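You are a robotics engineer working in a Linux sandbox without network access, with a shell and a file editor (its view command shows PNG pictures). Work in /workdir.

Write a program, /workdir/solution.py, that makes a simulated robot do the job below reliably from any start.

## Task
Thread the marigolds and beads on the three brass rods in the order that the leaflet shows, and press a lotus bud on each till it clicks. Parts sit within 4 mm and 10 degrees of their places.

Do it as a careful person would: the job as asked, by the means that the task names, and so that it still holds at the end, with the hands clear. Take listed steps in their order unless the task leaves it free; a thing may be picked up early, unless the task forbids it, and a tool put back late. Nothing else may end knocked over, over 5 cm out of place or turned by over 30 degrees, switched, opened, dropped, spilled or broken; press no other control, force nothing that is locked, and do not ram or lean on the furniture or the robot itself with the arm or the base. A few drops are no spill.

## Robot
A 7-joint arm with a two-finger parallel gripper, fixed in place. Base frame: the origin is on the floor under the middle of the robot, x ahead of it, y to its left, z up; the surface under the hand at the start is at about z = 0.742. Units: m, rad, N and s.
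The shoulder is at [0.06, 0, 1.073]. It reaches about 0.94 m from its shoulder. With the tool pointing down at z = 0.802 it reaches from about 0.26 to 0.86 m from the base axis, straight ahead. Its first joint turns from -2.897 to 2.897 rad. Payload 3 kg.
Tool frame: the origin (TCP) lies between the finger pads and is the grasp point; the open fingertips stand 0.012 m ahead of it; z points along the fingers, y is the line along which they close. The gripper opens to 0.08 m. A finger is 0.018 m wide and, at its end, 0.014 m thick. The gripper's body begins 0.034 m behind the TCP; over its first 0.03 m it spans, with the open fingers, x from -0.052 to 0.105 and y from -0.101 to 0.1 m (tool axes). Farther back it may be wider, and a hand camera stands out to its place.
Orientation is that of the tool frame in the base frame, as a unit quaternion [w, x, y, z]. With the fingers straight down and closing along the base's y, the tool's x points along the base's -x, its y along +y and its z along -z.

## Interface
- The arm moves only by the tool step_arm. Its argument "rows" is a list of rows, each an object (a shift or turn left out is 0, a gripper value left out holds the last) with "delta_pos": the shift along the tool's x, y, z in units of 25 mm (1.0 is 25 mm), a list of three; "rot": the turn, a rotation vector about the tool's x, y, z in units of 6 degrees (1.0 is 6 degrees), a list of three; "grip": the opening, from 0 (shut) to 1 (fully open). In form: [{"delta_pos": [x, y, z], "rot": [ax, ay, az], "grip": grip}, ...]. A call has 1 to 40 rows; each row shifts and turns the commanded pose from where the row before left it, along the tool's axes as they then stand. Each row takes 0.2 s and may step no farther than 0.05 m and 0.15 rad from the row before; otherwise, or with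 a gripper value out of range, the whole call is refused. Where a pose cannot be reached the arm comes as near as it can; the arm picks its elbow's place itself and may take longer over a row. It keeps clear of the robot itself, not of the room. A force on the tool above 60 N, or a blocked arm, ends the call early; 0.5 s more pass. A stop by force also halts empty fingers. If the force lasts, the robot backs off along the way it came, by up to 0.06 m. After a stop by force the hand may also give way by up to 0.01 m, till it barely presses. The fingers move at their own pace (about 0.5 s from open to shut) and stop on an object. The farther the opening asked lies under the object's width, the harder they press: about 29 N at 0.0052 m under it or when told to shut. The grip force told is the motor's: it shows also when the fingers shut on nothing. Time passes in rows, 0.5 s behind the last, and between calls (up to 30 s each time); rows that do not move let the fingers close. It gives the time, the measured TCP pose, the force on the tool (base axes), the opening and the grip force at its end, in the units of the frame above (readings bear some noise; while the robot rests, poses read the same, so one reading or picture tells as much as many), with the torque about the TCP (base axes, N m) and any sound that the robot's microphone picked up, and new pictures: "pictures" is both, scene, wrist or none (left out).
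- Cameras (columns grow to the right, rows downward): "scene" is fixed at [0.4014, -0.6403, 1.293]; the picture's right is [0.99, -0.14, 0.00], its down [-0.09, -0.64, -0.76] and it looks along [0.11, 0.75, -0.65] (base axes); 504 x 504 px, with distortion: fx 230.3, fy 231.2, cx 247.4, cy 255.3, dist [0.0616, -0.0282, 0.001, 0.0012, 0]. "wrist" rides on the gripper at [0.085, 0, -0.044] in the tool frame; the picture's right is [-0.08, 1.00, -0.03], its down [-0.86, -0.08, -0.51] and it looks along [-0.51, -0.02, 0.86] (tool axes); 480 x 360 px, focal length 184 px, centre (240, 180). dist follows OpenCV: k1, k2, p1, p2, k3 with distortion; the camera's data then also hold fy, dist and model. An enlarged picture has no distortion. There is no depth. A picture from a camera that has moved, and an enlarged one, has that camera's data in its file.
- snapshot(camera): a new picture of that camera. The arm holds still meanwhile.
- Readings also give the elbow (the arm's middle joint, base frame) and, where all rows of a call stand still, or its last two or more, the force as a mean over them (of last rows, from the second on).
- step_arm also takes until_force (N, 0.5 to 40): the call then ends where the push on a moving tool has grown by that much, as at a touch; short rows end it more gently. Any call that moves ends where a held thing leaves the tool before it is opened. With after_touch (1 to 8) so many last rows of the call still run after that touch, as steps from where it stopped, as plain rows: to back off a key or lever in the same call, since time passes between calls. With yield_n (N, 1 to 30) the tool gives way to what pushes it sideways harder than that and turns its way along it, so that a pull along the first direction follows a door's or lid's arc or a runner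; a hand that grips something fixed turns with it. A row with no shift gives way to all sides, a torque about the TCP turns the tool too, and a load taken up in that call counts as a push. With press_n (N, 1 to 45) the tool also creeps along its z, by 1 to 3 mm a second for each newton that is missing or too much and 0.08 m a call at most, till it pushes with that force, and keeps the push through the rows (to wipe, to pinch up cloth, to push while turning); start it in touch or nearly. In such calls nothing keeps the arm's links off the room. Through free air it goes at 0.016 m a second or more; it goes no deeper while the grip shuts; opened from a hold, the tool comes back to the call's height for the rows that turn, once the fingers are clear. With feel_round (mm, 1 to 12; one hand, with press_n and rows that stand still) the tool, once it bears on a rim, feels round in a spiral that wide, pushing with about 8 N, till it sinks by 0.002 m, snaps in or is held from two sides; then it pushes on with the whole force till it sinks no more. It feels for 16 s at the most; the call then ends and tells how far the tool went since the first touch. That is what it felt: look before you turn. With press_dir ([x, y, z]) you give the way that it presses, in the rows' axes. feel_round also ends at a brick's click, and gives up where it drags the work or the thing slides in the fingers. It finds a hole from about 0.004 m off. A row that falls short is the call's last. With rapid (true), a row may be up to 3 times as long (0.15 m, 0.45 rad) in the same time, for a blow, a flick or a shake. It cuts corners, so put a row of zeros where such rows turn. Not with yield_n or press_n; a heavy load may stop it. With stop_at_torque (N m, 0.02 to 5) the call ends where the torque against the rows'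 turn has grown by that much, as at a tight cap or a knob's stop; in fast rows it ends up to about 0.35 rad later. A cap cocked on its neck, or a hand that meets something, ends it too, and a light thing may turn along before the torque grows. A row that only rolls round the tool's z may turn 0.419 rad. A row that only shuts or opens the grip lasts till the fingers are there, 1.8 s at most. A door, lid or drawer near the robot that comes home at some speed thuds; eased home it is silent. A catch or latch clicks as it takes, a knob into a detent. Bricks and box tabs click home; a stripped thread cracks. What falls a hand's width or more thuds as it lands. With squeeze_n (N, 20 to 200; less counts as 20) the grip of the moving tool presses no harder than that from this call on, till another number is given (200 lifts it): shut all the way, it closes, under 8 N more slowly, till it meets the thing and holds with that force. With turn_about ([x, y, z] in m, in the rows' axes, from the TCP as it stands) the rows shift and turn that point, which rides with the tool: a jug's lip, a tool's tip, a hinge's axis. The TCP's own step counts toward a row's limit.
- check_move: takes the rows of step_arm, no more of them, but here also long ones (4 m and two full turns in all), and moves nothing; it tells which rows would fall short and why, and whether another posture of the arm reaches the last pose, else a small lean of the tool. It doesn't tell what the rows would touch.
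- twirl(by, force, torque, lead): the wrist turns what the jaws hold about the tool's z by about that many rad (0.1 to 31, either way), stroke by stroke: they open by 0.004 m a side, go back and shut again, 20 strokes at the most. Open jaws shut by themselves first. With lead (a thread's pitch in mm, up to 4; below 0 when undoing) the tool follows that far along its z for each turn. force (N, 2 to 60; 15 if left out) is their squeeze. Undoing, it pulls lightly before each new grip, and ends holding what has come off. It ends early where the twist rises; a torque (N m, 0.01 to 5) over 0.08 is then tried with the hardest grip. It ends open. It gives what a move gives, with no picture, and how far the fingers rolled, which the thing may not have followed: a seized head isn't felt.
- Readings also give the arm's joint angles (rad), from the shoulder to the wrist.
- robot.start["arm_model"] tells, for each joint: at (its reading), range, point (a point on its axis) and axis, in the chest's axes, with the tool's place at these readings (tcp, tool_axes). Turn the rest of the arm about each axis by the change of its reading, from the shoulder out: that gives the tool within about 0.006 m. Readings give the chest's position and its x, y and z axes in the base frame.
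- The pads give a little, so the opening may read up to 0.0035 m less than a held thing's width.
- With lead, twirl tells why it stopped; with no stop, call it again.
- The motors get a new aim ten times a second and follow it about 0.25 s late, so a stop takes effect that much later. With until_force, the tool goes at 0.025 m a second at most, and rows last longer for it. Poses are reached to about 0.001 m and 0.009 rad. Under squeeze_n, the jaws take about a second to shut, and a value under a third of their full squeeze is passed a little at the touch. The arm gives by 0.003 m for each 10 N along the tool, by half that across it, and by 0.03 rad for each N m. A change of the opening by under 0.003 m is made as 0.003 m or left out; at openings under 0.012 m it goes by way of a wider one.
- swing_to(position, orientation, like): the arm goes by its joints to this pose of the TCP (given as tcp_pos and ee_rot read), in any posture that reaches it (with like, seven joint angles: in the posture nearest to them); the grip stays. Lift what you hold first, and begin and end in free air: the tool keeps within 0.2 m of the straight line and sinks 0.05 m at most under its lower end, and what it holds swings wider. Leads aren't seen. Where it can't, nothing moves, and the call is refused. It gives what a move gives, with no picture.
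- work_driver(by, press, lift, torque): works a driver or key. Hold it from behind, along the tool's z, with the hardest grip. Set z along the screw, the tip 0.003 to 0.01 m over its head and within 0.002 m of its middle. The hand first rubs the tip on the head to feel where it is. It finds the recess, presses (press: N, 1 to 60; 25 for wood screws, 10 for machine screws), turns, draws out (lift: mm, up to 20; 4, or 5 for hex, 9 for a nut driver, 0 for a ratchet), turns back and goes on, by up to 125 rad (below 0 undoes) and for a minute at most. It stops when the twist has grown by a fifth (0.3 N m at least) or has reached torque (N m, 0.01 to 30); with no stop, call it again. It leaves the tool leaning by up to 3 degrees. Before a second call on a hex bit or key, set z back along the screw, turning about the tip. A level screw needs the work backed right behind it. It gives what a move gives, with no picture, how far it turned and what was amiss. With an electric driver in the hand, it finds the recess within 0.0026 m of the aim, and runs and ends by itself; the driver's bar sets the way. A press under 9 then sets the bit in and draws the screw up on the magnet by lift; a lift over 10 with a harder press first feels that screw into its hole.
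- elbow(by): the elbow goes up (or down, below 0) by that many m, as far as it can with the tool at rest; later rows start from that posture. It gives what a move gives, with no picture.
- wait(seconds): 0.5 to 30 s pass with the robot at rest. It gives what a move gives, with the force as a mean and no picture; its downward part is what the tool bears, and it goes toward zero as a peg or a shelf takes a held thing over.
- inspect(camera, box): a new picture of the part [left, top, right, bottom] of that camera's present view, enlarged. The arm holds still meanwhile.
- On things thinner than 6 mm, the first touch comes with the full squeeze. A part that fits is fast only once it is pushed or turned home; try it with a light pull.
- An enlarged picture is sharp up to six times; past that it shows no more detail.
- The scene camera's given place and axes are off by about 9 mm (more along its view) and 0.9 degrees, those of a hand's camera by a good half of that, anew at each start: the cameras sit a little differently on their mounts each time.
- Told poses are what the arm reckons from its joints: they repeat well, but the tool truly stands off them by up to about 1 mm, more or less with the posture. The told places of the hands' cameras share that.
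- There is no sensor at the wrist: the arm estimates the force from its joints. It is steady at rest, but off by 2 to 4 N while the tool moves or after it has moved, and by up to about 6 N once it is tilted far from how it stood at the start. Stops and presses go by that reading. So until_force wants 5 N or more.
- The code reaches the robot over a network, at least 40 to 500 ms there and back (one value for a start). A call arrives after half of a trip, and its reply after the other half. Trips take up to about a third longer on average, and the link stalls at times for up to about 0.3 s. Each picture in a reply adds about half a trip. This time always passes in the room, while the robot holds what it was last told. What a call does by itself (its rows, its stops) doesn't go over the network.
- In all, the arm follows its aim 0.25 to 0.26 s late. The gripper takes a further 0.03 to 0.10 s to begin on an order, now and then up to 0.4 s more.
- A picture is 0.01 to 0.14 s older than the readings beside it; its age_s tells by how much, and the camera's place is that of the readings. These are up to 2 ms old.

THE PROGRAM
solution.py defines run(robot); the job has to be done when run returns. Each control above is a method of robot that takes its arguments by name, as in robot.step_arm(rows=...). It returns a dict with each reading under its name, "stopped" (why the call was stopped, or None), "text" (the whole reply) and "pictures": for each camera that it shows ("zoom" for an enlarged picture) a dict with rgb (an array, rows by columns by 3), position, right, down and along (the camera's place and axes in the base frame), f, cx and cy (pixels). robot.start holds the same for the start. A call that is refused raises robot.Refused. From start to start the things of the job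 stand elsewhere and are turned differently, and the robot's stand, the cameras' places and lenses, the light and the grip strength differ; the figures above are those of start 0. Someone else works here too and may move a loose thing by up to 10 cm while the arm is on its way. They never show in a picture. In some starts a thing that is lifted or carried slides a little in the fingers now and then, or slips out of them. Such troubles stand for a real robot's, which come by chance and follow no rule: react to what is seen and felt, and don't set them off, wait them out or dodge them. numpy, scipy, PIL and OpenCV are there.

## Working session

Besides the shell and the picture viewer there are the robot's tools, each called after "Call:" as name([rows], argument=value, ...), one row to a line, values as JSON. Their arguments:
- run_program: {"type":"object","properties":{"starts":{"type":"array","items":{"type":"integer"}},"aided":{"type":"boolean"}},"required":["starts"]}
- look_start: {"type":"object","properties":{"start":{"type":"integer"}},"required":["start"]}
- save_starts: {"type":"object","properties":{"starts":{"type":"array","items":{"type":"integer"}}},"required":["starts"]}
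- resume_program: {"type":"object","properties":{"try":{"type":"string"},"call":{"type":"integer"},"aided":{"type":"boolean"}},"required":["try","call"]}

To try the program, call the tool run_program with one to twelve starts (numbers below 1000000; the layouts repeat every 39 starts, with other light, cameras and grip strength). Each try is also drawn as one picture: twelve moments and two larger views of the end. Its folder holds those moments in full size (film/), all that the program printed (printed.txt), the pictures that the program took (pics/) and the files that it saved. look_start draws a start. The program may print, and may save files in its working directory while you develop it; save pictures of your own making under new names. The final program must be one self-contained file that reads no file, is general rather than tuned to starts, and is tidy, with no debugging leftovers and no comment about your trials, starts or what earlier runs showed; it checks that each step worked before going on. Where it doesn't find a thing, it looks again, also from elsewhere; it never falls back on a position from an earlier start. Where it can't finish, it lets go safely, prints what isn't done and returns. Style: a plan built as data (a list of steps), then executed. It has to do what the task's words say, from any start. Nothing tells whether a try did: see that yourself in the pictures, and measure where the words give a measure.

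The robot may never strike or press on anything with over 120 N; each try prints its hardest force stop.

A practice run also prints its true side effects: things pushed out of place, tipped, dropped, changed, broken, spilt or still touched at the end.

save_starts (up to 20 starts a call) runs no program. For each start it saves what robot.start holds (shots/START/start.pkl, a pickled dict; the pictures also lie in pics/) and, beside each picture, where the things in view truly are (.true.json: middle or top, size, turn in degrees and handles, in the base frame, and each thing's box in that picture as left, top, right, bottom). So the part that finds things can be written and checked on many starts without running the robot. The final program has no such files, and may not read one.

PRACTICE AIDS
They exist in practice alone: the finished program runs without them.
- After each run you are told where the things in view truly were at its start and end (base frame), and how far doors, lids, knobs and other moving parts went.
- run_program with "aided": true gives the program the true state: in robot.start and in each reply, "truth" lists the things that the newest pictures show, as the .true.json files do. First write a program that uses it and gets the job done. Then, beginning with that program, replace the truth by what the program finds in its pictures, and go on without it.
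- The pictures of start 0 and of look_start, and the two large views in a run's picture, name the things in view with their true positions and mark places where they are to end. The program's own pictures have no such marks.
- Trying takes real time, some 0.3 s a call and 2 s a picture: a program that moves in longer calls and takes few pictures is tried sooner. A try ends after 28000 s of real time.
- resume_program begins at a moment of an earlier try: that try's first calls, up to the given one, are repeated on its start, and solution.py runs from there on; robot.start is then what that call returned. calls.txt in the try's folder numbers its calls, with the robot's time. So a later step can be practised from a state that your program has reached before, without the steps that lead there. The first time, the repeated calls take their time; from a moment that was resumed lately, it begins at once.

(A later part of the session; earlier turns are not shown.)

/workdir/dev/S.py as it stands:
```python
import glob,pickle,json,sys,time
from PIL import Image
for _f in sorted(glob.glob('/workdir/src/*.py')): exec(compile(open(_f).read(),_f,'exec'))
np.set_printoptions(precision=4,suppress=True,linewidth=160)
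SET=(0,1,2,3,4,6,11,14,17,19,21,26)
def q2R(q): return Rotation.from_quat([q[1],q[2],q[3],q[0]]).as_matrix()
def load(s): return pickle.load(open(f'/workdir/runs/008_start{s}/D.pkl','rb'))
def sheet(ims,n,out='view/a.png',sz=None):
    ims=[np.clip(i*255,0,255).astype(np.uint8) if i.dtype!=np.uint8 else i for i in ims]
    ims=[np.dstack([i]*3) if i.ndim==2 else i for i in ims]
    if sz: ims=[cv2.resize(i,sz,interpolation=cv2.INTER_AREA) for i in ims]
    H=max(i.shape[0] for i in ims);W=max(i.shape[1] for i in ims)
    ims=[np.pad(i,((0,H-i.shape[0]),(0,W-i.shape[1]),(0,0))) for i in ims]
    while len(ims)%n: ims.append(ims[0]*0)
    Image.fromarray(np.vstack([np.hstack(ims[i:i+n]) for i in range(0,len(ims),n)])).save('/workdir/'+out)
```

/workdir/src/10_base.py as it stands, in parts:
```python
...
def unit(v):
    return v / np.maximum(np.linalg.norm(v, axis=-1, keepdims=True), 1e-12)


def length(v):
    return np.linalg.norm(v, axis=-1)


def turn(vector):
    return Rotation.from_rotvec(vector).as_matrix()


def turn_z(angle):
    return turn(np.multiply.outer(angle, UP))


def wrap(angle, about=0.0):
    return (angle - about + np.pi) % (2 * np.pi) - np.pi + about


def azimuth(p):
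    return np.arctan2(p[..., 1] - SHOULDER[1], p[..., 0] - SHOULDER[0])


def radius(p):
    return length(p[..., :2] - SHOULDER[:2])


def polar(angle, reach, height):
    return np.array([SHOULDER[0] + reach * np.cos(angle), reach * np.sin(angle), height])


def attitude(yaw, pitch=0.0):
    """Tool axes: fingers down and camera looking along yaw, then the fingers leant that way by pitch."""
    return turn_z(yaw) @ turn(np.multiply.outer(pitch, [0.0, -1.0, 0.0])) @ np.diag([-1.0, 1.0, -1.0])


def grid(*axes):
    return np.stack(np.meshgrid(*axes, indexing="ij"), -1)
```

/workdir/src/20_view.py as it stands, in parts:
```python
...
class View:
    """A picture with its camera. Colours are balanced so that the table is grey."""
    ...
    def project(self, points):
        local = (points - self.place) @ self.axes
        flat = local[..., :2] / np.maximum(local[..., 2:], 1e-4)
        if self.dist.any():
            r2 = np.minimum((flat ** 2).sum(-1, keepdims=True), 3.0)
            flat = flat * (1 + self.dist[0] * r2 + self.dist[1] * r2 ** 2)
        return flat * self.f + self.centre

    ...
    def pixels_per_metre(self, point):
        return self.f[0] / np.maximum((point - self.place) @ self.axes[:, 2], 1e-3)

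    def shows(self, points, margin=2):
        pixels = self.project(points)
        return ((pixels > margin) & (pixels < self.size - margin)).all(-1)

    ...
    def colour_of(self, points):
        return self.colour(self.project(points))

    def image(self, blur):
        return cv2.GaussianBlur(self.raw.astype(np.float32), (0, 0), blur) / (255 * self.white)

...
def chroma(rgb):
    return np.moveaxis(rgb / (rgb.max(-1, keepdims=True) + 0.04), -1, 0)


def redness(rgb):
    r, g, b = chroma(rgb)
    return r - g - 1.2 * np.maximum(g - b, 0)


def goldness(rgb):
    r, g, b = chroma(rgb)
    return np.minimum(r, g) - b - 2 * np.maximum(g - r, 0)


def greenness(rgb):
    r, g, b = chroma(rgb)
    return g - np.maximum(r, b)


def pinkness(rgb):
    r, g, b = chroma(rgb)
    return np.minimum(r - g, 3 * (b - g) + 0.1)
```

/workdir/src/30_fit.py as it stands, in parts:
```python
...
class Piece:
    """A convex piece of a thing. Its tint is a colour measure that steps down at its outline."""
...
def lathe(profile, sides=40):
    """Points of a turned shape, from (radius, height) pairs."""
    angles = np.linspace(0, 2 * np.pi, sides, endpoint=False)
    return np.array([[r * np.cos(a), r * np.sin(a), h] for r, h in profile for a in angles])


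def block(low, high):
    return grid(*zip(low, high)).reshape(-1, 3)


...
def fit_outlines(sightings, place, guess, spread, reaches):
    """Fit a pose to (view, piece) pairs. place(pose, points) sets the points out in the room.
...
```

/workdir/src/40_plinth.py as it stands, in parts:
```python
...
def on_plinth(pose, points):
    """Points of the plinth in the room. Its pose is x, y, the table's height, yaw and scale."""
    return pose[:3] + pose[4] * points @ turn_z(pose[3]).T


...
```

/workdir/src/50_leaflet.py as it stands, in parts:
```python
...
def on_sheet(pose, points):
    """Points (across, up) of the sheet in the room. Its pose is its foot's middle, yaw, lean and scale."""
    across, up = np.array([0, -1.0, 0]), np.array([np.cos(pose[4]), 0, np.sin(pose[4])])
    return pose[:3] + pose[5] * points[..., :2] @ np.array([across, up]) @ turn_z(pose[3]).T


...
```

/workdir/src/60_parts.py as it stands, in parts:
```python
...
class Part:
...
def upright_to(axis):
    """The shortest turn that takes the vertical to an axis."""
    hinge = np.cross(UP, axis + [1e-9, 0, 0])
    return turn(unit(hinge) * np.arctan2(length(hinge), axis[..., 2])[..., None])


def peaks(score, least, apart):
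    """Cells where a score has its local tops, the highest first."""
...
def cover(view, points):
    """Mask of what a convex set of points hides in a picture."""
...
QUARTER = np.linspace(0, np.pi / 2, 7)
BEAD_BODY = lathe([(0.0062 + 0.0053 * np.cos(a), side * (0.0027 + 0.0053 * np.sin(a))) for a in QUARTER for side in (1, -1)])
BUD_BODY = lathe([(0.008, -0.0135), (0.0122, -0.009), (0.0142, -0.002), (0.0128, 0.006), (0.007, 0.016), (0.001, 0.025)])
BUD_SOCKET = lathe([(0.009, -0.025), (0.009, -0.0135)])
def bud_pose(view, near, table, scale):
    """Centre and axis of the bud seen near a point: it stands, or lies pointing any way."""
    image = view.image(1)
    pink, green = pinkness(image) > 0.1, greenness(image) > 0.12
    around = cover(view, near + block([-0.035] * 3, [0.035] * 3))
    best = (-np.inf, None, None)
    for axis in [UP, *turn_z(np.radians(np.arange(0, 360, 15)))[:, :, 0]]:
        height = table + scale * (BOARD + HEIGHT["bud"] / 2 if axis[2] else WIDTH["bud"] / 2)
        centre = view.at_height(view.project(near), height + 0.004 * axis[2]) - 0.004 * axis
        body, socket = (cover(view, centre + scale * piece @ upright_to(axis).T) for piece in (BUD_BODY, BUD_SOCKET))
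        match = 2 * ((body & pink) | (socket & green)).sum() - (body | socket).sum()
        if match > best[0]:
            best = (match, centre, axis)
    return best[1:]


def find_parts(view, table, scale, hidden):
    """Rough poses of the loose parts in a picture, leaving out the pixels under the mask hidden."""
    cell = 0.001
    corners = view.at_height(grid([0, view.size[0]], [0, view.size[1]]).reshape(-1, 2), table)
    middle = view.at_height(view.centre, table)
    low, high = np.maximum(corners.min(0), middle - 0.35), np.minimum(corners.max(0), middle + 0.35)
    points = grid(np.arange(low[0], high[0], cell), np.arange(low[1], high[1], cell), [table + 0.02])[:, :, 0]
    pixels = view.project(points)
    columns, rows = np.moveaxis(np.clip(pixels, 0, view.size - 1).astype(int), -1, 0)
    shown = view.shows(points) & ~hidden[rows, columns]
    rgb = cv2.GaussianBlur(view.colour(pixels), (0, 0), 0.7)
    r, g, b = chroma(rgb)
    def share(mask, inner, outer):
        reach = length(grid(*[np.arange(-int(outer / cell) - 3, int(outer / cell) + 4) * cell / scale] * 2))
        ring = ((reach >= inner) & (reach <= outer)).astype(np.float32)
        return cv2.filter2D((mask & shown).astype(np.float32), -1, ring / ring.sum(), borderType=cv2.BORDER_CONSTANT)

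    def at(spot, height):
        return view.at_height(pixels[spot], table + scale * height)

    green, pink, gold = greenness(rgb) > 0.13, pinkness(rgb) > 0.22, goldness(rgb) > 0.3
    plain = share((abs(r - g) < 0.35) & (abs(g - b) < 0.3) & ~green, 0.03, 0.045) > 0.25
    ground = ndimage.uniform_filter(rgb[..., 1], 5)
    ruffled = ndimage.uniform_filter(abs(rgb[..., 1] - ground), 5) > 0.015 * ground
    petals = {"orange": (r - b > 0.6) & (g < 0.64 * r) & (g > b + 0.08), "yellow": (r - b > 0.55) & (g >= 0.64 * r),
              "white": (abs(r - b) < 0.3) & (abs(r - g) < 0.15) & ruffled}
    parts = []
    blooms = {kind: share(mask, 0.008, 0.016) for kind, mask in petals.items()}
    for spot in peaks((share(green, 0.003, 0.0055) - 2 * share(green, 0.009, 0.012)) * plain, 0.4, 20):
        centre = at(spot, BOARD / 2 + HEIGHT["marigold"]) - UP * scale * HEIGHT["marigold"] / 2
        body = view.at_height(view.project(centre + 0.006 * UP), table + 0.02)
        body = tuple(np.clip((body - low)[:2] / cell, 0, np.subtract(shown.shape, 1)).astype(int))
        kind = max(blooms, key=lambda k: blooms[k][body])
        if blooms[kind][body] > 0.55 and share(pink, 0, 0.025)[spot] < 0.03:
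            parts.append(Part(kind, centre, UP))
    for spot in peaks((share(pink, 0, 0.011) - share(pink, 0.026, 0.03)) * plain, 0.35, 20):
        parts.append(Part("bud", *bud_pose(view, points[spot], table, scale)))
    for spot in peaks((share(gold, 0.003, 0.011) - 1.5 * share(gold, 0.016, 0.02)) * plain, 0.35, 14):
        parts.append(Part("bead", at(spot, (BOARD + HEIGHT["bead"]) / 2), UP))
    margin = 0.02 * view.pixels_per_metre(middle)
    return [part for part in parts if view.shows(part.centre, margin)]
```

View /workdir/view/a.png

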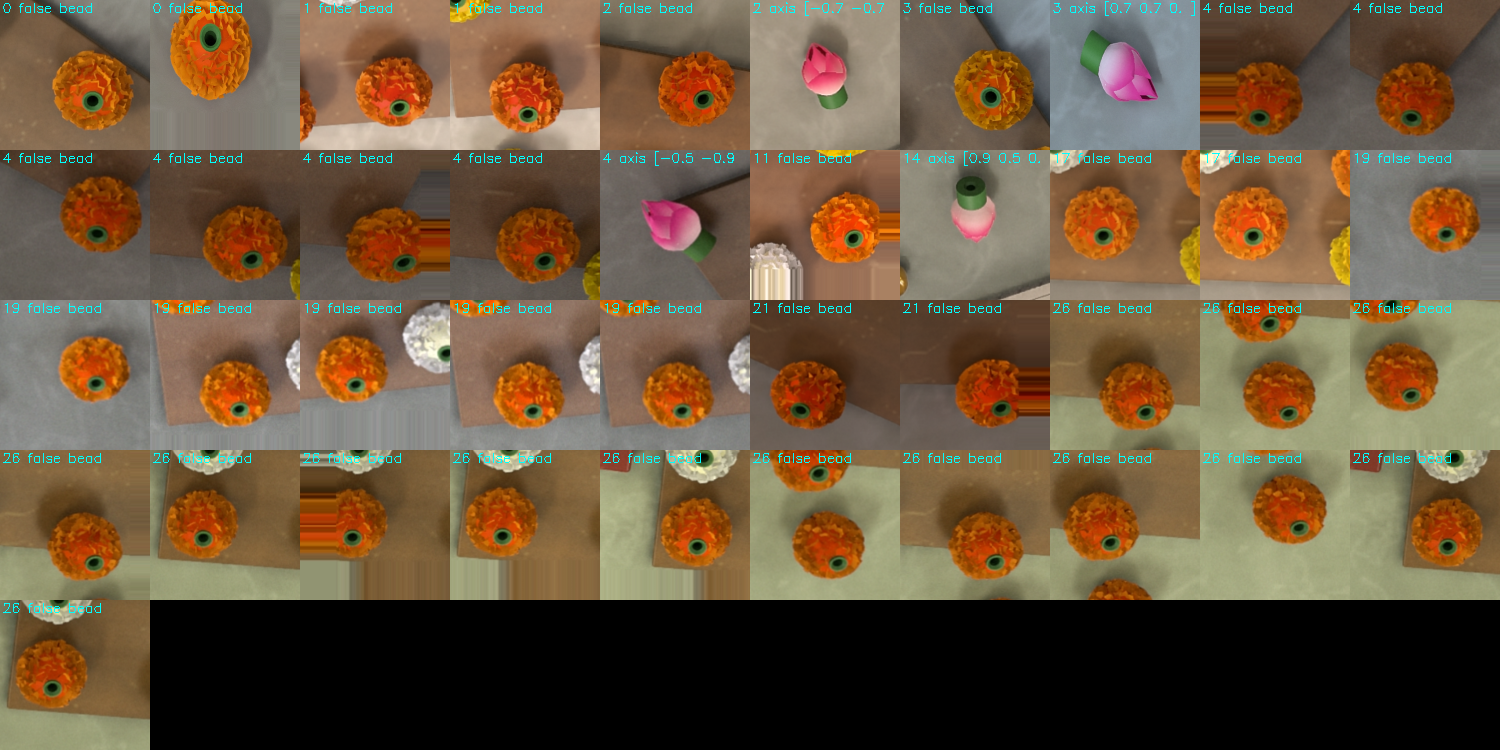

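```bash
cd /workdir && cat > dev/t11.py <<'E'
from S import *
np.set_printoptions(precision=2)
def show(o):
    p=np.array(o['tcp_pos']);R=q2R(o['ee_rot']);a=azimuth(p)
    print('az %.2f r %.2f z %.2f'%(a,radius(p),p[2]),'z',R[:,2]@turn_z(a),'x',R[:,0]@turn_z(a),np.array(o['joint angles']),(o['elbow']-SHOULDER)@turn_z(a))
for P,o,c in pickle.load(open('runs/009_start0/D.pkl','rb')): show(o)
for s in (1,19):
  print()
  for tag,o,c,i in load(s)[1]:
    if tag in('start','over','cal','sweep'): show(o)
E
python dev/t11.py
```

```text
az 0.01 r 0.27 z 0.83 z [-0.  0. -1.] x [-0.35  0.94  0.  ] [-1.04 -0.46  1.43  3.    1.18  0.5   0.44] [0.01 0.15 0.29]
az 0.01 r 0.27 z 0.82 z [ 0.  0. -1.] x [-1.    0.01 -0.  ] [-0.99 -0.22  1.3   3.04  0.91  0.27 -0.6 ] [0.04 0.08 0.31]
az 0.01 r 0.28 z 0.83 z [-0.04 -0.48 -0.88] x [-0.07 -0.87  0.48] [-1.03 -0.5   1.54  3.02  0.18  0.41 -1.24] [-0.01  0.17  0.28]
az 0.01 r 0.28 z 0.82 z [-0.  0. -1.] x [ 0.99 -0.15 -0.  ] [-1.05 -0.26  1.38  3.02  0.99  0.3  -3.66] [0.04 0.1  0.31]
az 0.01 r 0.28 z 0.82 z [ 0.03 -0.   -1.  ] x [ 0.99 -0.15  0.03] [-1.01 -0.22  1.33  3.03  0.99  0.25 -3.65] [0.04 0.09 0.31]
az -0.64 r 0.54 z 0.81 z [-0.5  -0.27 -0.82] x [-0.6   0.79  0.1 ] [-2.69 -1.45  1.82  1.71  0.95  1.62  0.36] [0.22 0.24 0.02]
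az -0.68 r 0.53 z 0.83 z [-0.01 -0.02 -1.  ] x [-0.99  0.12  0.01] [-2.53 -1.18  1.82  2.18  1.34  1.15 -0.67] [0.16 0.26 0.1 ]
az -0.67 r 0.53 z 0.85 z [-0.49  0.04 -0.87] x [-0.86  0.11  0.49] [-2.82 -1.17  1.87  1.79  0.95  1.65 -0.5 ] [0.23 0.21 0.1 ]
az -0.68 r 0.53 z 0.85 z [-0.02 -0.02 -1.  ] x [-0.78 -0.63  0.03] [-2.55 -1.02  1.84  2.19  1.2   1.06 -1.42] [0.16 0.25 0.15]
az -0.65 r 0.63 z 0.87 z [-0.01 -0.02 -1.  ] x [-0.21  0.98 -0.01] [-2.73 -1.26  1.78  1.8   1.29  1.31  0.69] [0.22 0.23 0.08]
az -0.65 r 0.63 z 0.85 z [-0.01 -0.01 -1.  ] x [-0.99  0.15  0.01] [-2.76 -1.19  1.88  1.81  1.23  1.21 -0.5 ] [0.22 0.22 0.09]
az -0.65 r 0.63 z 0.86 z [-0.26  0.02 -0.97] x [-0.96  0.15  0.26] [-2.85 -1.52  1.61  1.56  1.38  1.75 -0.48] [0.25 0.2  0.01]
az -0.65 r 0.63 z 0.86 z [ 0.24 -0.05 -0.97] x [-0.77 -0.62 -0.16] [-2.58 -1.42  1.73  1.98  1.62  1.16 -1.44] [0.19 0.27 0.04]
az -0.65 r 0.71 z 0.86 z [ 0.23 -0.06 -0.97] x [-0.2   0.97 -0.11] [-2.8  -1.46  1.73  1.63  1.57  1.18  0.7 ] [0.24 0.22 0.02]
az -0.65 r 0.72 z 0.84 z [ 0.23 -0.05 -0.97] x [-0.96  0.13 -0.24] [-2.82 -1.48  1.76  1.6   1.59  1.16 -0.51] [0.25 0.22 0.01]
az -0.65 r 0.72 z 0.84 z [ 0.14 -0.04 -0.99] x [-0.98  0.14 -0.14] [-2.86 -1.61  1.62  1.53  1.66  1.39 -0.46] [ 0.25  0.2  -0.02]
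az -0.65 r 0.72 z 0.84 z [ 0.59 -0.1  -0.8 ] x [-0.66 -0.64 -0.4 ] [-2.68 -1.49  1.85  1.78  1.98  0.74 -1.56] [0.21 0.25 0.  ]

az 1.32 r 0.51 z 1.07 z [ 0.  0. -1.] x [-0.25  0.97  0.  ] [ 1.3  -0.12  0.02  2.22  0.    1.04  1.31] [0.04 0.   0.32]
az 1.31 r 0.45 z 1.18 z [-0.12  0.   -0.99] x [-0.99 -0.    0.12] [ 1.36 -0.27 -0.04  2.06 -0.01  1.47  0.01] [-0.01 -0.    0.33]
az 0.46 r 0.66 z 1.00 z [-0.  0. -1.] x [-0.54  0.84  0.  ] [ 0.87  0.43 -0.47  1.71  0.22  1.05  0.86] [0.2  0.04 0.26]
az 0.46 r 0.60 z 1.04 z [ 0.29  0.   -0.96] x [-0.96 -0.   -0.29] [ 0.85  0.06 -0.39  2.18  0.04  0.62 -0.02] [0.1  0.01 0.31]
az 0.46 r 0.61 z 1.00 z [-0.43 -0.   -0.9 ] x [-0.9  -0.    0.43] [ 0.77  0.56 -0.39  1.45  0.17  1.62 -0.12] [0.23 0.04 0.23]
az 0.47 r 0.66 z 1.00 z [-0.  0. -1.] x [-0.54 -0.84 -0.  ] [ 0.66  0.4  -0.23  1.71  0.1   1.04 -1.07] [0.2  0.02 0.26]
az 1.25 r 0.49 z 1.12 z [-0.12  0.   -0.99] x [-0.99 -0.    0.12] [ 1.05 -0.14  0.18  2.08  0.03  1.32 -0.02] [0.04 0.01 0.32]
az 0.73 r 0.49 z 1.12 z [-0.12 -0.   -0.99] x [-0.99  0.    0.12] [ 0.87 -0.14 -0.14  2.07 -0.02  1.32  0.02] [ 0.04 -0.01  0.32]
az 0.20 r 0.49 z 1.12 z [-0.12  0.   -0.99] x [-0.99 -0.    0.12] [ 0.59 -0.15 -0.36  2.08 -0.05  1.32  0.04] [ 0.04 -0.02  0.32]
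az -0.32 r 0.49 z 1.12 z [-0.12  0.   -0.99] x [-0.99 -0.01  0.12] [ 0.37 -0.17 -0.66  2.07 -0.1   1.33  0.08] [ 0.04 -0.03  0.32]

az 1.10 r 0.48 z 1.05 z [ 0.  0. -1.] x [-0.45  0.89  0.  ] [ 1.08 -0.17  0.02  2.32  0.    1.    1.1 ] [0.03 0.   0.33]
az 1.10 r 0.45 z 1.18 z [-0.12  0.   -0.99] x [-0.99  0.    0.12] [ 1.16 -0.27 -0.05  2.06 -0.01  1.47  0.01] [-0.01 -0.01  0.33]
az 0.16 r 0.62 z 1.00 z [-0.    0.01 -1.  ] x [-0.54  0.84  0.01] [ 0.63  0.32 -0.52  1.87  0.2   1.    0.87] [0.17 0.04 0.28]
az 0.16 r 0.56 z 1.04 z [ 0.3  -0.   -0.95] x [-0.95 -0.   -0.3 ] [ 0.64 -0.06 -0.48  2.31 -0.05  0.58  0.03] [ 0.07 -0.01  0.32]
az 0.16 r 0.57 z 1.00 z [-0.43 -0.   -0.9 ] x [-0.9  -0.    0.43] [ 0.53  0.44 -0.45  1.64  0.15  1.55 -0.12] [0.2  0.04 0.25]
az 0.16 r 0.62 z 1.00 z [ 0. -0. -1.] x [-0.53 -0.85  0.  ] [ 0.48  0.3  -0.35  1.88  0.12  0.98 -1.09] [0.17 0.03 0.28]
az 0.94 r 0.49 z 1.12 z [-0.11 -0.   -0.99] x [-0.99 -0.    0.11] [ 0.87 -0.14  0.07  2.08  0.01  1.32 -0.01] [0.04 0.   0.32]
az 0.42 r 0.49 z 1.12 z [-0.12  0.   -0.99] x [-0.99 -0.01  0.12] [ 0.59 -0.14 -0.17  2.08 -0.02  1.32  0.01] [ 0.04 -0.01  0.32]
az -0.10 r 0.49 z 1.12 z [-0.11  0.   -0.99] x [-0.99  0.    0.11] [ 0.39 -0.15 -0.47  2.08 -0.06  1.32  0.05] [ 0.04 -0.02  0.32]
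az -0.62 r 0.49 z 1.12 z [-0.12  0.   -0.99] x [-0.99 -0.    0.12] [ 0.16 -0.18 -0.74  2.07 -0.11  1.33  0.09] [ 0.04 -0.04  0.32]
```

```bash
cd /workdir && python - <<'E'
s=open('src/60_parts.py').read()
s=s.replace('''    for spot in peaks((share(gold, 0.003, 0.011) - 1.5 * share(gold, 0.016, 0.02)) * plain, 0.35, 14):
''','''    gold &= ~ndimage.maximum_filter(share(petals["orange"] | petals["yellow"] | green, 0, 0.019) > 0.85, 1)  #X
    for spot in peaks((share(gold, 0.003, 0.011) - 1.5 * share(gold, 0.016, 0.02)) * plain, 0.35, 14):
''').replace('''    gold &= ~ndimage.maximum_filter(share(petals["orange"] | petals["yellow"] | green, 0, 0.019) > 0.85, 1)  #X
''','''    gold &= share(share(petals["orange"] | petals["yellow"] | green, 0, 0.019) > 0.85, 0, 0.021) < 1e-3
''')
open('src/60_parts.py','w').write(s)
E
python dev/t10.py | tail -1; python dev/t10.py low | grep -v float64 | grep -v "\[\[" ; python dev/t10.py low | tail -1
cat > dev/t12.py <<'E'
from S import *
C=pickle.load(open('dev/cal.pkl','rb'));ims=[]
for s in SET:
    T,D=load(s); w,m,pose=C[s]
    V=[View(c,q2R(o['ee_rot']),m,w) for tag,o,c,i in D if tag=='sweep']
    for v in V[2:3]:
        im=v.image(1)[:230,60:420]; r,g,b=chroma(im)
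        ims+=[im,np.dstack([(r-b>.14)&(r-g>.07)&(r-g<.4)&(g-b<.3)&(g>b),(r-b>.2)&(r-g>.07)&(r-g<.4)&(g-b<.3)&(g>b),g-r>.15])*1.]
sheet(ims,6,'view/b.png',sz=(240,153))
E
python dev/t12.py
```

```text
179 19.27716827392578 {'marigold': (np.float64(0.0025), np.float64(0.0053)), 'bead': (np.float64(0.0024), np.float64(0.0068)), 'bud': (np.float64(0.0033), np.float64(0.0117))} 4
{'orange': 3, 'yellow': 3, 'white': 1, 'bead': 5, 'bud': 3}
{'orange': 3, 'yellow': 3, 'white': 1, 'bead': 5, 'bud': 3}
{'yellow': 3, 'white': 1, 'orange': 3, 'bead': 5, 'bud': 2}
{'orange': 3, 'yellow': 3, 'white': 1, 'bead': 5, 'bud': 3}
{'yellow': 3, 'orange': 3, 'white': 1, 'bead': 5, 'bud': 3}
{'orange': 3, 'yellow': 3, 'white': 1, 'bead': 5, 'bud': 3}
{'yellow': 3, 'orange': 2, 'white': 1, 'bead': 5, 'bud': 3}
{'yellow': 3, 'orange': 3, 'white': 1, 'bead': 5, 'bud': 3}
{'yellow': 3, 'orange': 3, 'white': 1, 'bead': 5, 'bud': 3}
{'yellow': 3, 'orange': 3, 'white': 1, 'bead': 5, 'bud': 3}
{'orange': 3, 'yellow': 3, 'white': 1, 'bead': 5, 'bud': 3}
{'orange': 3, 'yellow': 3, 'white': 1, 'bead': 5, 'bud': 2}
179 17.00552749633789 {'marigold': (np.float64(0.0025), np.float64(0.0056)), 'bead': (np.float64(0.0025), np.float64(0.0068)), 'bud': (np.float64(0.0034), np.float64(0.0117))} 12
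```

View /workdir/view/b.png

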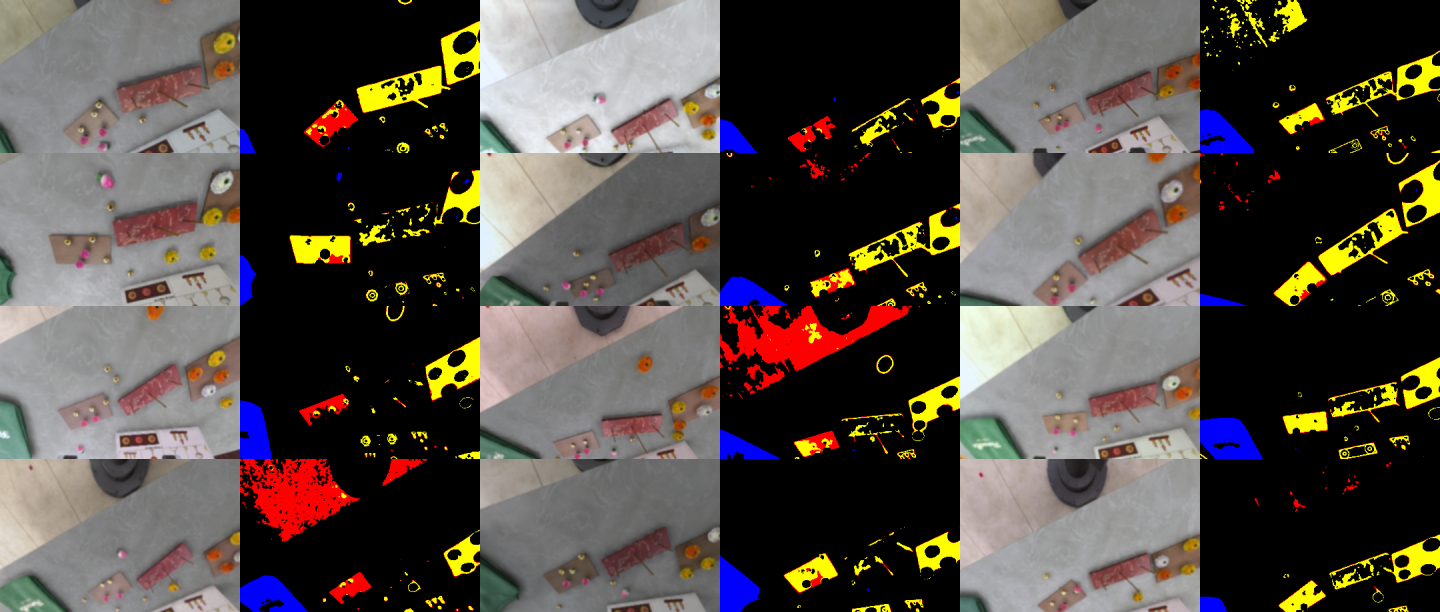

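```bash
cd /workdir && python - <<'E'
s=open('src/60_parts.py').read()
s=s.replace('def find_parts(view, table, scale, hidden):','def find_parts(view, plinth, hidden):')
s=s.replace('''    cell = 0.001
    corners''','''    cell, table, scale = 0.001, plinth[2], plinth[4]
    corners''')
s=s.replace('''    green, pink, gold = greenness(rgb) > 0.13, pinkness(rgb) > 0.22, goldness(rgb) > 0.3
''','''    green, gold = greenness(rgb) > 0.13, goldness(rgb) > 0.3
    on_slab = cover(view, on_plinth(plinth, SLAB.points * [1.2, 1.06, 1]))[rows, columns]
    pink = np.where(on_slab, pinkness(rgb) > 0.45, (redness(rgb) > 0.3) & (g < b + 0.06))
''')
s=s.replace("pink, green = pinkness(image) > 0.1, greenness(image) > 0.12","pink, green = redness(image) > 0.17, greenness(image) > 0.12")
s+='''def capped(tint, low, high):
    return lambda rgb: np.clip(tint(rgb), low, high)


def saturation(rgb):
    r, _, b = chroma(rgb)
    return r - b


BLOOM = lathe([(0.0228 * np.cos(a), side * 0.0172 * np.sin(a)) for a in QUARTER for side in (1, -1)])
EYELET = lathe([(0.0056, 0.0158), (0.0056, 0.018)])


def pieces_of(kind, towards):
    """The pieces by which a part is measured, seen from a direction (in the part's own axes)."""
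    if kind == "bead":
        return [Piece(BEAD_BODY, capped(saturation, 0.1, 0.6))]
    if kind == "bud":
        def beside_body(points):
            offset = points - [0, 0, -0.002]
            return (points[:, 2] < -0.016) & ((length(np.cross(offset, towards)) > 0.0155) | (offset @ towards > 0))
        return [Piece(BUD_BODY, capped(redness, 0, 0.5), noise=0.0005),
                Piece(BUD_SOCKET, capped(greenness, -0.1, 0.25), counts=beside_body)]
    bloom = Piece(BLOOM, contrast if kind == "white" else capped(saturation, 0.3, 0.8), noise=0.0015)
    return [bloom, Piece(EYELET * [1, 1, np.sign(towards[2])], capped(greenness, -0.1, 0.25))]


def measure_part(views, part, scale, spread, reaches, frame=np.eye(3)):
    """The part's pose as the views show it, and the share of its outline that was seen.

    spread tells how far it may have shifted (three values) and tilted (two), along the frame's axes.
    """
    axes = upright_to(part.axis)

    def tilt(change):
        return turn(axes @ frame[:, :2] @ change[3:5]) @ axes

    def place(change, points):
        return part.centre + frame @ change[:3] + scale * (1 + change[5]) * points @ tilt(change).T

    sightings = [(view, piece) for view in views for piece in pieces_of(part.kind, unit(view.place - part.centre) @ axes)]
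    change, seen = fit_outlines(sightings, place, np.zeros(6), np.append(spread, 0.004), reaches)
    return Part(part.kind, part.centre + frame @ change[:3], tilt(change)[:, 2]), seen


def find_clutter(view, near, table):
    """Spheres (x, y, z, radius) over the boards and the cloth that lie around a point."""
    offsets = np.arange(-0.15, 0.15, 0.005)
    points = grid(near[0] + offsets, near[1] + offsets, [table + BOARD])[:, :, 0]
    r, g, b = chroma(cv2.blur(view.colour_of(points), (2, 2)))
    wood = (r - b > 0.12) & (r - g > 0.06) & (r - g < 0.4) & (g - b < 0.3) & (length(points - near) < 0.07)
    spheres = []
    for mask, least, size in ((wood, 3, BOARD / 2), (g - r > 0.15, 6, 0.02)):
        spots = points[ndimage.binary_opening(mask & view.shows(points), np.ones((least, least)))]
        spheres.append(np.c_[spots[:, :2], np.full((len(spots), 2), [table + size, size])])
    return np.concatenate(spheres)


'''
open('src/60_parts.py','w').write(s)
E
cat > src/70_arm.py <<'E'
# ---------------------------------------------------------------- the arm

class Arm:
    """The robot's motions, readings and hand camera."""

    def __init__(self, robot):
        self.robot = robot
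        self.model = {name: np.array(value) for name, value in robot.start["arm_model"].items()}
        self.chest = np.array(robot.start["chest position"])
        self.clicked = False
        self.read(robot.start)
        self.mount = np.zeros(6)
        self.white = {"wrist": np.ones(3), "zoom": np.ones(3)}
        picture = dict(robot.start["pictures"]["wrist"])
        picture["position"] = picture["position"] - self.place
        picture.update({name: picture[name] @ self.axes for name in ("position", "right", "down", "along")})
        self.camera = View(picture)  # in the tool's frame

    def read(self, reply):
        w, x, y, z = reply["ee_rot"]
        self.place, self.axes = np.array(reply["tcp_pos"]), Rotation.from_quat([x, y, z, w]).as_matrix()
        self.joints, self.opening = np.array(reply["joint angles"]), reply["grip_width"]
        heard = " ".join(line for line in reply["text"].splitlines() if "heard" in line)
        self.clicked |= "snap" in heard or "click" in heard
        return reply

    def view(self, reply, name):
        return View(reply["pictures"][name], self.axes, self.mount, self.white[name])

    def snapshot(self):
        return self.view(self.robot.snapshot(camera="wrist"), "wrist")

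    def zoom(self, point, around):
        """An enlarged picture of what lies within a distance around a point."""
        point = (point - self.place) @ self.axes - self.mount[:3]
        half = np.clip(around * self.camera.pixels_per_metre(point), 30, 178)
        middle = np.clip(self.camera.project(point), half / 2, self.camera.size - half / 2)
        box = np.r_[np.maximum(middle - half, 0), np.minimum(middle + half, self.camera.size)]
        return self.view(self.robot.inspect(camera="wrist", box=[int(edge) for edge in box]), "zoom")

    def chain(self, joints):
        """For rows of joint angles: each joint's point and axis, and the tool's place and axes."""
        axes, shift = np.eye(3)[None], np.tile(self.chest, (len(joints), 1))
        points, hinges = [], []
        for point, hinge, angle in zip(self.model["point"], self.model["axis"], (joints - self.model["at"]).T):
            points.append(shift + axes @ point)
            axes = axes @ turn(np.outer(angle, hinge))
            hinges.append(axes @ hinge)
            shift = points[-1] - axes @ point
        return np.stack(points, 1), np.stack(hinges, 1), shift + axes @ self.model["tcp"], axes @ self.model["tool_axes"]

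    def postures(self, places, axes):
        """Elbow-up joint angles for rows of tool poses, and how strained each is (inf: out of reach)."""
        middle, half = self.model["range"].mean(1), np.ptp(self.model["range"], axis=1) / 2
        joints = np.tile([0, 0.3, 0, 2.0, 0, 0.9, 0], (len(places), 1))
        joints[:, 0] = azimuth(places)
        joints[:, 6] = wrap(azimuth(places) - heading(axes), middle[6])
        for _ in range(14):
            points, hinges, place, tool = self.chain(joints)
            miss = np.c_[places - place, 0.2 * Rotation.from_matrix(axes @ tool.transpose(0, 2, 1)).as_rotvec()]
            rates = np.concatenate([np.cross(hinges, place[:, None] - points), 0.2 * hinges], -1)
            wanted = np.clip(joints, middle - half + 0.2, middle + half - 0.2)
            pull = np.where(wanted != joints, 0.05, 0)
            wanted[:, 2], pull[:, 2] = 0, 1e-4
            normal = rates @ rates.transpose(0, 2, 1) + (pull + 1e-4)[:, None] * np.eye(7)
            step = np.linalg.solve(normal, rates @ miss[..., None] + (pull * (wanted - joints))[..., None])[..., 0]
            joints = joints + step / np.maximum(abs(step).max(1, keepdims=True) / 0.5, 1)
        margin = half - abs(joints - middle)
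        stretch = length(points[:, 4] - SHOULDER)
        strain = joints[:, 2] ** 2 + 0.2 * joints[:, 4] ** 2 + np.exp(1 - margin / 0.2).sum(1) + np.exp((stretch - 0.7) / 0.015)
        return joints, np.where((length(miss) < 0.004) & (margin.min(1) > 0.1) & (stretch < 0.714), strain, np.inf)

    def swing(self, place, axes, joints):
        x, y, z, w = Rotation.from_matrix(axes).as_quat()
        try:
            self.read(self.robot.swing_to(position=place.tolist(), orientation=[w, x, y, z], like=joints.tolist()))
        except self.robot.Refused:
            return self.move(place, axes)
        return self.is_at(place, axes)

    def is_at(self, place, axes):
        return length(self.place - place) < 0.004 and Rotation.from_matrix(self.axes.T @ axes).magnitude() < 0.04

    def move(self, place, axes=None, pace=0.035, **options):
        """Go straight to a pose, by at most pace (m) a row. Tells whether the tool got there."""
        axes = self.axes if axes is None else axes
        shift, twist = place - self.place, Rotation.from_matrix(self.axes.T @ axes).as_rotvec()
        count = int(np.clip(np.ceil(max(length(shift) / pace, length(twist) / 0.12)), 1, 40))
        rows = [{"delta_pos": (shift / count @ self.axes @ turn(twist * k / count) / 0.025).tolist(),
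                 "rot": (twist / count / np.radians(6)).tolist()} for k in range(count)]
        reply = self.read(self.robot.step_arm(rows=rows, **options))
        return not reply["stopped"] and self.is_at(place, axes)

    def feel(self, place, axes=None, force=6):
        """Go slowly, and stop at a touch."""
        return self.move(place, axes, pace=0.004, until_force=force)

    def rise(self, height):
        if self.place[2] < height - 0.002:
            self.move(np.append(self.place[:2], height))

    def jaws(self, opening, **options):
        self.read(self.robot.step_arm(rows=[{"grip": float(np.clip(opening / 0.08, 0, 1))}], **options))


def heading(axes):
    """The yaw of a tool attitude once its lean is taken out."""
    return np.arctan2(-axes[..., 1, 0] - axes[..., 0, 1], axes[..., 1, 1] - axes[..., 0, 0])


def hand_boxes(opening):
    """Boxes (low, high) around the hand in tool axes: the fingertips first."""
    gap = opening / 2
    return np.array([[[-0.009, gap, -0.010], [0.009, gap + 0.014, 0.012]],
                     [[-0.009, -gap - 0.014, -0.010], [0.009, -gap, 0.012]],
                     [[-0.011, gap, -0.034], [0.011, gap + 0.026, -0.012]],
                     [[-0.011, -gap - 0.026, -0.034], [0.011, -gap, -0.012]],
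                     [[-0.036, -0.102, -0.105], [0.033, 0.102, -0.034]],  # body
                     [[-0.053, -0.020, -0.100], [0.000, 0.020, -0.044]],  # bracket
                     [[0.000, -0.020, -0.100], [0.090, 0.020, -0.044]],  # camera
                     [[0.080, -0.022, -0.100], [0.115, 0.022, -0.055]],
                     [[-0.070, -0.090, -0.280], [0.070, 0.090, -0.105]]])  # wrist


def hand_clearance(places, axes, opening, spheres):
    """For rows of tool poses, the gap between the hand and the nearest of some spheres."""
    gaps = np.full(len(places), 0.2)
    if len(spheres):
        local = ((spheres[:, :3] - places[:, None]) @ axes).astype(np.float32)
        for low, high in hand_boxes(opening).astype(np.float32):
            outside = np.maximum(np.maximum(low - local, local - high), 0)
            gaps = np.minimum(gaps, (np.sqrt(np.einsum("nmk,nmk->nm", outside, outside)) - spheres[:, 3]).min(1))
    return gaps


def link_clearance(points, spheres, floor):
    """For rows of joint points, the gap between the wrist or forearm and the spheres or the table."""
    spots = np.stack([points[:, 4] + share * (points[:, 3] - points[:, 4]) for share in (0, 0.2, 0.4, 0.6)], 1)
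    gaps = (length(spots[:, :, None] - spheres[::2, :3]) - spheres[::2, 3]).min((1, 2))
    return np.minimum(gaps - 0.085, spots[..., 2].min(1) - floor - 0.07)


def lowest(axes, boxes):
    """For rows of tool axes, how far some of the hand's boxes reach below the TCP."""
    return -(axes[:, 2] @ np.concatenate([block(*box) for box in boxes]).T).min(1)


E
cat > src/80_bench.py <<'E'
# ---------------------------------------------------------------- what is known of the table

TRAVEL = 0.30  # height of the hand over the table on its way
SIGHTING = 0.07  # height of the hand over a rod's tip while it looks at it
YAWS = np.radians(np.arange(0, 360, 10))
PITCHES = np.radians([-90, -75, -60, -45, -37, -30, -20, -10, 0, 10, 20, 30, 45, 53, 60, 70, 80, 90])


@dataclass
class Grasp:
    part: Part
    place: np.ndarray
    axes: np.ndarray
    opening: float
    cost: float


class Bench:
    """The plinth, the leaflet and the parts as last seen, and the ways of the arm among them."""

    def __init__(self, arm):
        self.arm = arm
        self.plinth = self.leaflet = None
        self.stacks = [[], [], []]
        self.loose = []
        self.clutter = np.zeros((0, 4))

    @property
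    def table(self):
        return ROUGH_TABLE if self.plinth is None else self.plinth[2]

    @property
    def scale(self):
        return self.plinth[4]

    def tip(self, rod):
        return on_plinth(self.plinth, ROD_TIPS[rod])

    def stack_top(self, rod, count=None):
        height = PLINTH[2] + sum(HEIGHT[SHAPE[kind]] for kind in self.stacks[rod][:count])
        return on_plinth(self.plinth, np.array([0, ROD_PLACES[rod], height]))

    def seated(self, kind, rod, count=None):
        """A part as it sits on a rod, over the first count parts there (all, if left out)."""
        return Part(kind, self.stack_top(rod, count) + UP * self.scale * HEIGHT[SHAPE[kind]] / 2, UP)

    def threaded(self):
        return [self.seated(kind, rod, k) for rod, stack in enumerate(self.stacks) for k, kind in enumerate(stack)]

    def part_spheres(self, part):
        spheres = {"marigold": np.c_[lathe([(0.007, 0)], 8), np.full(8, 0.018)],
                   "bead": np.c_[lathe([(0.0035, 0)], 6), np.full(6, 0.0085)],
                   "bud": np.array([[0, 0, -0.017, 0.011], [0, 0, -0.002, 0.015], [0, 0, 0.015, 0.011]])}[part.shape]
        return np.c_[part.centre + self.scale * spheres[:, :3] @ upright_to(part.axis).T, self.scale * spheres[:, 3]]

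    def obstacles(self, but_part=None, but_rod=None):
        """Spheres (x, y, z, radius) that fill out the things on the table."""
        shapes = [np.array([[*SHOULDER[:2], self.table + height, 0.1] for height in (0, 0.1, 0.2)])]

        def add(points, size):
            points = points.reshape(-1, 3)
            shapes.append(np.c_[points, np.full(len(points), size)])

        if self.leaflet is not None:
            add(on_sheet(self.leaflet, grid(np.linspace(-0.21, 0.21, 22), np.linspace(0, 0.297, 14))), 0.008)
        if self.plinth is not None:
            slab = grid(np.linspace(-0.035, 0.035, 6), np.linspace(-0.123, 0.123, 20), [0.015])
            add(on_plinth(self.plinth, slab), 0.009)
            for rod in {0, 1, 2} - {but_rod}:
                add(np.linspace(self.stack_top(rod), self.tip(rod), 18), 0.005)
            shapes += [self.part_spheres(part) for part in self.loose + self.threaded() if part is not but_part]
        return np.concatenate(shapes)

    def hidden(self, view):
        """Mask of the leaflet, the rods and the threaded parts in a picture."""
        mask = cover(view, on_sheet(self.leaflet, grid(np.linspace(-0.215, 0.215, 5), np.linspace(0, 0.3, 5)).reshape(-1, 2)))
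        for rod in range(3):
            mask |= cover(view, self.tip(rod) + lathe([(0.005, 0.003), (0.005, -self.scale * (ROD_HEIGHTS[rod] - 0.02))]))
        for part in self.threaded():
            body = {"marigold": BLOOM, "bead": BEAD_BODY, "bud": np.r_[BUD_BODY, BUD_SOCKET]}[part.shape]
            mask |= cover(view, part.centre + 1.2 * self.scale * body)
        return mask

    def look(self, point, around):
        """Take an enlarged picture of the table there, and bring the list of loose parts up to date."""
        view = self.arm.zoom(point, around)
        hidden = self.hidden(view)
        found = [part for part in find_parts(view, self.plinth, hidden) if radius(part.centre) < 0.98]
        for old in list(self.loose):
            same = [part for part in found if length((part.centre - old.centre)[:2]) < 0.018]
            for part in same:
                part.setbacks = old.setbacks
            in_sight = view.shows(old.centre, 0.04 * view.pixels_per_metre(old.centre))
            if same or (in_sight and length(old.centre - point) < around
                        and not (hidden & cover(view, old.centre + BEAD_BODY)).any()):
                self.loose.remove(old)
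        self.loose += found
        return view, found

    def travel(self, place, axes, opening=0.08):
        """Go up, across at a height that clears everything, and straight down to a pose."""
        arm, spheres = self.arm, self.obstacles()
        for height in self.table + TRAVEL + np.arange(0, 0.16, 0.03):
            ends = np.array([arm.place, place])
            ends[:, 2] = np.maximum(ends[:, 2], height)
            joints, strain = arm.postures(ends, np.array([arm.axes, axes]))
            if np.isinf(strain[1]):
                return False
            _, _, places, tools = arm.chain(np.linspace(*joints, 40))
            if hand_clearance(places, tools, opening, spheres).min() > 0.035:
                break
        arm.rise(height)
        return arm.swing(ends[1], axes, joints[1]) and (place[2] > height - 0.002 or arm.move(place, axes))

    def rate(self, places, axes, opening, spheres):
        """The cost of working in each of some tool poses; inf where the arm can't or would touch."""
        near = spheres[length(spheres[:, :2] - places[0, :2]) < 0.36]
        gaps = hand_clearance(places, axes, opening, near)
        costs = np.full(len(places), np.inf)
        free = np.flatnonzero(gaps > 0.0015)
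        if len(free):
            joints, strain = self.arm.postures(places[free], axes[free])
            gaps = np.minimum(gaps[free], link_clearance(self.arm.chain(joints)[0], spheres, self.table))
            costs[free] = np.where(gaps > 0.0015, strain + 10 * np.exp(-gaps / 0.005) + 2 * np.exp(-gaps / 0.02), np.inf)
        return costs

    def opening_for(self, shape):
        return self.scale * WIDTH[shape] + 0.014

    def lowest_over(self, rod, shape):
        """Where the TCP ends when a part goes on a rod."""
        return self.tip(rod) + UP * (0.011 if shape == "bud" else -0.021)

    def rate_threading(self, rod, shape, axes):
        places = np.tile(self.lowest_over(rod, shape), (len(axes), 1))
        return self.rate(places, axes, self.opening_for(shape), self.obstacles(but_rod=rod))

    def best_grasp(self, part, threading, spins=YAWS, pitches=PITCHES):
        """The easiest way to take a part, given what each pitch will cost at the rod."""
        spin, pitch = grid(spins, pitches).reshape(-1, 2).T
        axes = upright_to(part.axis) @ attitude(spin, pitch)
        opening = self.opening_for(part.shape)
        floor = max(self.table, (self.part_spheres(part) @ [0, 0, 1, -1]).min() + (0.003 if part.shape == "bud" else 0) * part.axis[2])
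        boxes = hand_boxes(opening)
        lift = np.maximum(floor + 0.0025 + lowest(axes, boxes[:2]), floor + 0.006 + lowest(axes, boxes[2:])) - part.centre[2]
        places = part.centre + np.outer(np.maximum(lift, 0), UP)
        costs = (np.interp(pitch, PITCHES, threading) + 2.5 * np.arccos(np.clip(-axes[:, 2, 2], -1, 1)) ** 2
                 + 30 * axes[:, 2, 1] ** 2 + 0.05 * abs(wrap(heading(axes) - heading(self.arm.axes))))
        usable = np.flatnonzero((lift < 0.0105) & (costs < 50))
        if not len(usable):
            return Grasp(part, part.centre, axes[0], opening, np.inf)
        places, axes, costs = places[usable], axes[usable], costs[usable]
        costs += self.rate(places, axes, opening, self.obstacles(but_part=part))
        clutter = self.clutter[self.clutter[:, 2] + self.clutter[:, 3] > floor + 0.004]
        costs += 5 * np.exp(-np.maximum(hand_clearance(places, axes, opening, clutter), 0) / 0.003)
        best = costs.argmin()
        return Grasp(part, places[best], axes[best], opening, costs[best])

    def threading_costs(self, rod, shape):
        """For each pitch of the grasp, the cost of the easiest way to put the part on a rod."""
        axes = attitude(*grid(YAWS[::2], PITCHES).reshape(-1, 2).T)
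        costs = self.rate_threading(rod, shape, axes).reshape(-1, len(PITCHES)).min(0)
        return np.minimum(costs + PITCHES ** 2, 1e3)


E
cat > dev/t13.py <<'E'
from S import *
L=pickle.load(open('dev/leaf.pkl','rb'))
class R: pass
for s in (map(int,sys.argv[1:]) if sys.argv[1:] else SET):
    r=R(); r.start=pickle.load(open(f'shots/{s}/start.pkl','rb'))
    T=load(s)[0] if s in SET else json.load(open(f'shots/{s}/pics/000_scene.true.json'))
    T=T if isinstance(T,list) else T['things']; pl=T[0]
    b=Bench(Arm(r)); b.plinth=np.array([*pl['centre'][:2],pl['foot_top_z'][0],np.radians(pl['yaw']+90),pl['size'][0]/.26]); b.leaflet=L.get(s)
    for t in T:
        k={'silk marigold':'orange','gilt bead':'bead','lotus bud':'bud'}.get(t['name'])
        if k: b.loose.append(Part(k,np.array(t['centre']),UP if t['tilt']<45 else -turn_z(np.radians(t['yaw']))[:,0]))
    t0=time.time();out=[]
    for k,rod in zip('obobobobooboBBB',[0,1,2,0,1,2,0,1,2,1,1,1,0,2,1]):
        k=dict(o='orange',b='bead',B='bud')[k]
        th=b.threading_costs(rod,SHAPE[k])
        G=[b.best_grasp(p,th) for p in b.loose if p.kind==k]
        b.stacks[rod].append(k)
        if not G: continue
        g=min(G,key=lambda g:g.cost)
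        if g.cost>3: out.append('%s%d c%.1f r%.2f lean%d h%d gap%.0f'%(k,rod,g.cost,radius(g.part.centre),np.degrees(np.arcsin(-g.axes[2,0])).round(),np.degrees(wrap(heading(g.axes)-azimuth(g.place),.8)),1000*hand_clearance(g.place[None],g.axes[None],g.opening,b.obstacles(g.part))[0]))
        b.loose.remove(g.part)
    print(s,round(time.time()-t0),' | '.join(out))
E
python dev/t13.py
```

```text
0 3 bead1 c3.8 r0.78 lean20 h64 gap10 | bud1 c3.5 r0.71 lean15 h84 gap69
1 3 bead2 c7.1 r0.79 lean10 h33 gap4 | bead1 cinf r0.77 lean-45 h-16 gap-8 | bead1 cinf r0.76 lean-45 h-21 gap-8 | bud1 c4.4 r0.54 lean-20 h80 gap26
2 3 bead1 cinf r0.88 lean-45 h-22 gap84 | bud1 c5.3 r0.73 lean-20 h-77 gap17
3 2 bud1 c6.1 r0.33 lean-20 h155 gap31
4 2 bead1 c12.0 r0.84 lean20 h19 gap2 | bud1 c3.6 r0.76 lean15 h-36 gap117
6 3 bead1 c4.4 r0.65 lean30 h33 gap10 | bud1 cinf r0.84 lean-45 h62 gap90
11 3 bud1 c4.2 r0.83 lean30 h30 gap81
14 3 bead2 c8.4 r0.88 lean-37 h168 gap8 | bead1 cinf r0.87 lean-45 h-18 gap-8 | bead1 cinf r0.73 lean-45 h-29 gap-8 | bud1 cinf r0.80 lean15 h96 gap4
17 3 bead1 c4.3 r0.69 lean-20 h-4 gap17 | bud1 cinf r0.86 lean-19 h-22 gap149
19 3 bead1 c3.7 r0.84 lean-20 h180 gap36 | orange1 c3.2 r0.73 lean-20 h68 gap14 | bud1 c4.8 r0.52 lean-20 h72 gap28
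21 3 orange1 c8.0 r0.88 lean-45 h191 gap46 | bud1 cinf r0.73 lean15 h136 gap-8
26 3 bead1 c3.6 r0.85 lean30 h2 gap16 | orange2 c3.1 r0.85 lean30 h-3 gap77 | bead1 c10.0 r0.87 lean-37 h167 gap6 | orange1 c4.4 r0.75 lean-10 h30 gap11 | bud1 c16.1 r0.63 lean0 h156 gap11
```

```bash
cd /workdir && cat >> dev/S.py <<'E'
def topview(b,txt='',size=480,half=.4,hand=None):
    im=np.full((size,size,3),255,np.uint8); a=azimuth(b.plinth[:3]); c=polar(a,radius(b.plinth[:3])+.1,0); k=size/2/half
    def uv(p):
        q=(p-c)@turn_z(a); return (int(size/2-q[1]*k),int(size/2-q[0]*k))
    for r in(.7,.8,.88): cv2.circle(im,uv(SHOULDER),int(r*k),(200,200,200))
    for s in sorted(b.obstacles().tolist(),key=lambda s:s[2]):
        h=int(np.clip((s[2]-b.table)/.25*255,0,255)); cv2.circle(im,uv(np.array(s[:3])),max(1,int(s[3]*k)),(h,150,255-h),-1)
    for p in b.loose:
        cv2.putText(im,p.kind[:3],uv(p.centre),0,.4,(0,0,0)); cv2.line(im,uv(p.centre),uv(p.centre-.04*p.axis),(0,160,0),2)
    if hand:
        for bx in hand_boxes(hand[2]): cv2.polylines(im,[cv2.convexHull(np.array([uv(q) for q in hand[0]+block(*bx)@hand[1].T]))],True,(255,0,0))
    cv2.putText(im,txt,(5,20),0,.7,(0,0,0)); return im
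def bench_from_truth(s,T=None,leaf=None):
    class R: pass
    r=R(); r.start=pickle.load(open(f'/workdir/shots/{s%39}/start.pkl','rb')); pl=T[0]
    b=Bench(Arm(r)); b.plinth=np.array([*pl['centre'][:2],pl['foot_top_z'][0],np.radians(pl['yaw']+90),pl['size'][0]/.26]); b.leaflet=leaf
    for t in T:
        k={'silk marigold':'orange','gilt bead':'bead','lotus bud':'bud'}.get(t['name'])
        if k: b.loose.append(Part(k,np.array(t['centre']),UP if t['tilt']<45 else -turn_z(np.radians(t['yaw']))[:,0]))
    return b
E
cat > dev/t14.py <<'E'
from S import *
L=pickle.load(open('dev/leaf.pkl','rb'))
sheet([topview(bench_from_truth(s,load(s)[0],L[s]),str(s)) for s in (1,2,6,14,17,21)],3)
E
python dev/t14.py
```

```text
(no output)
```

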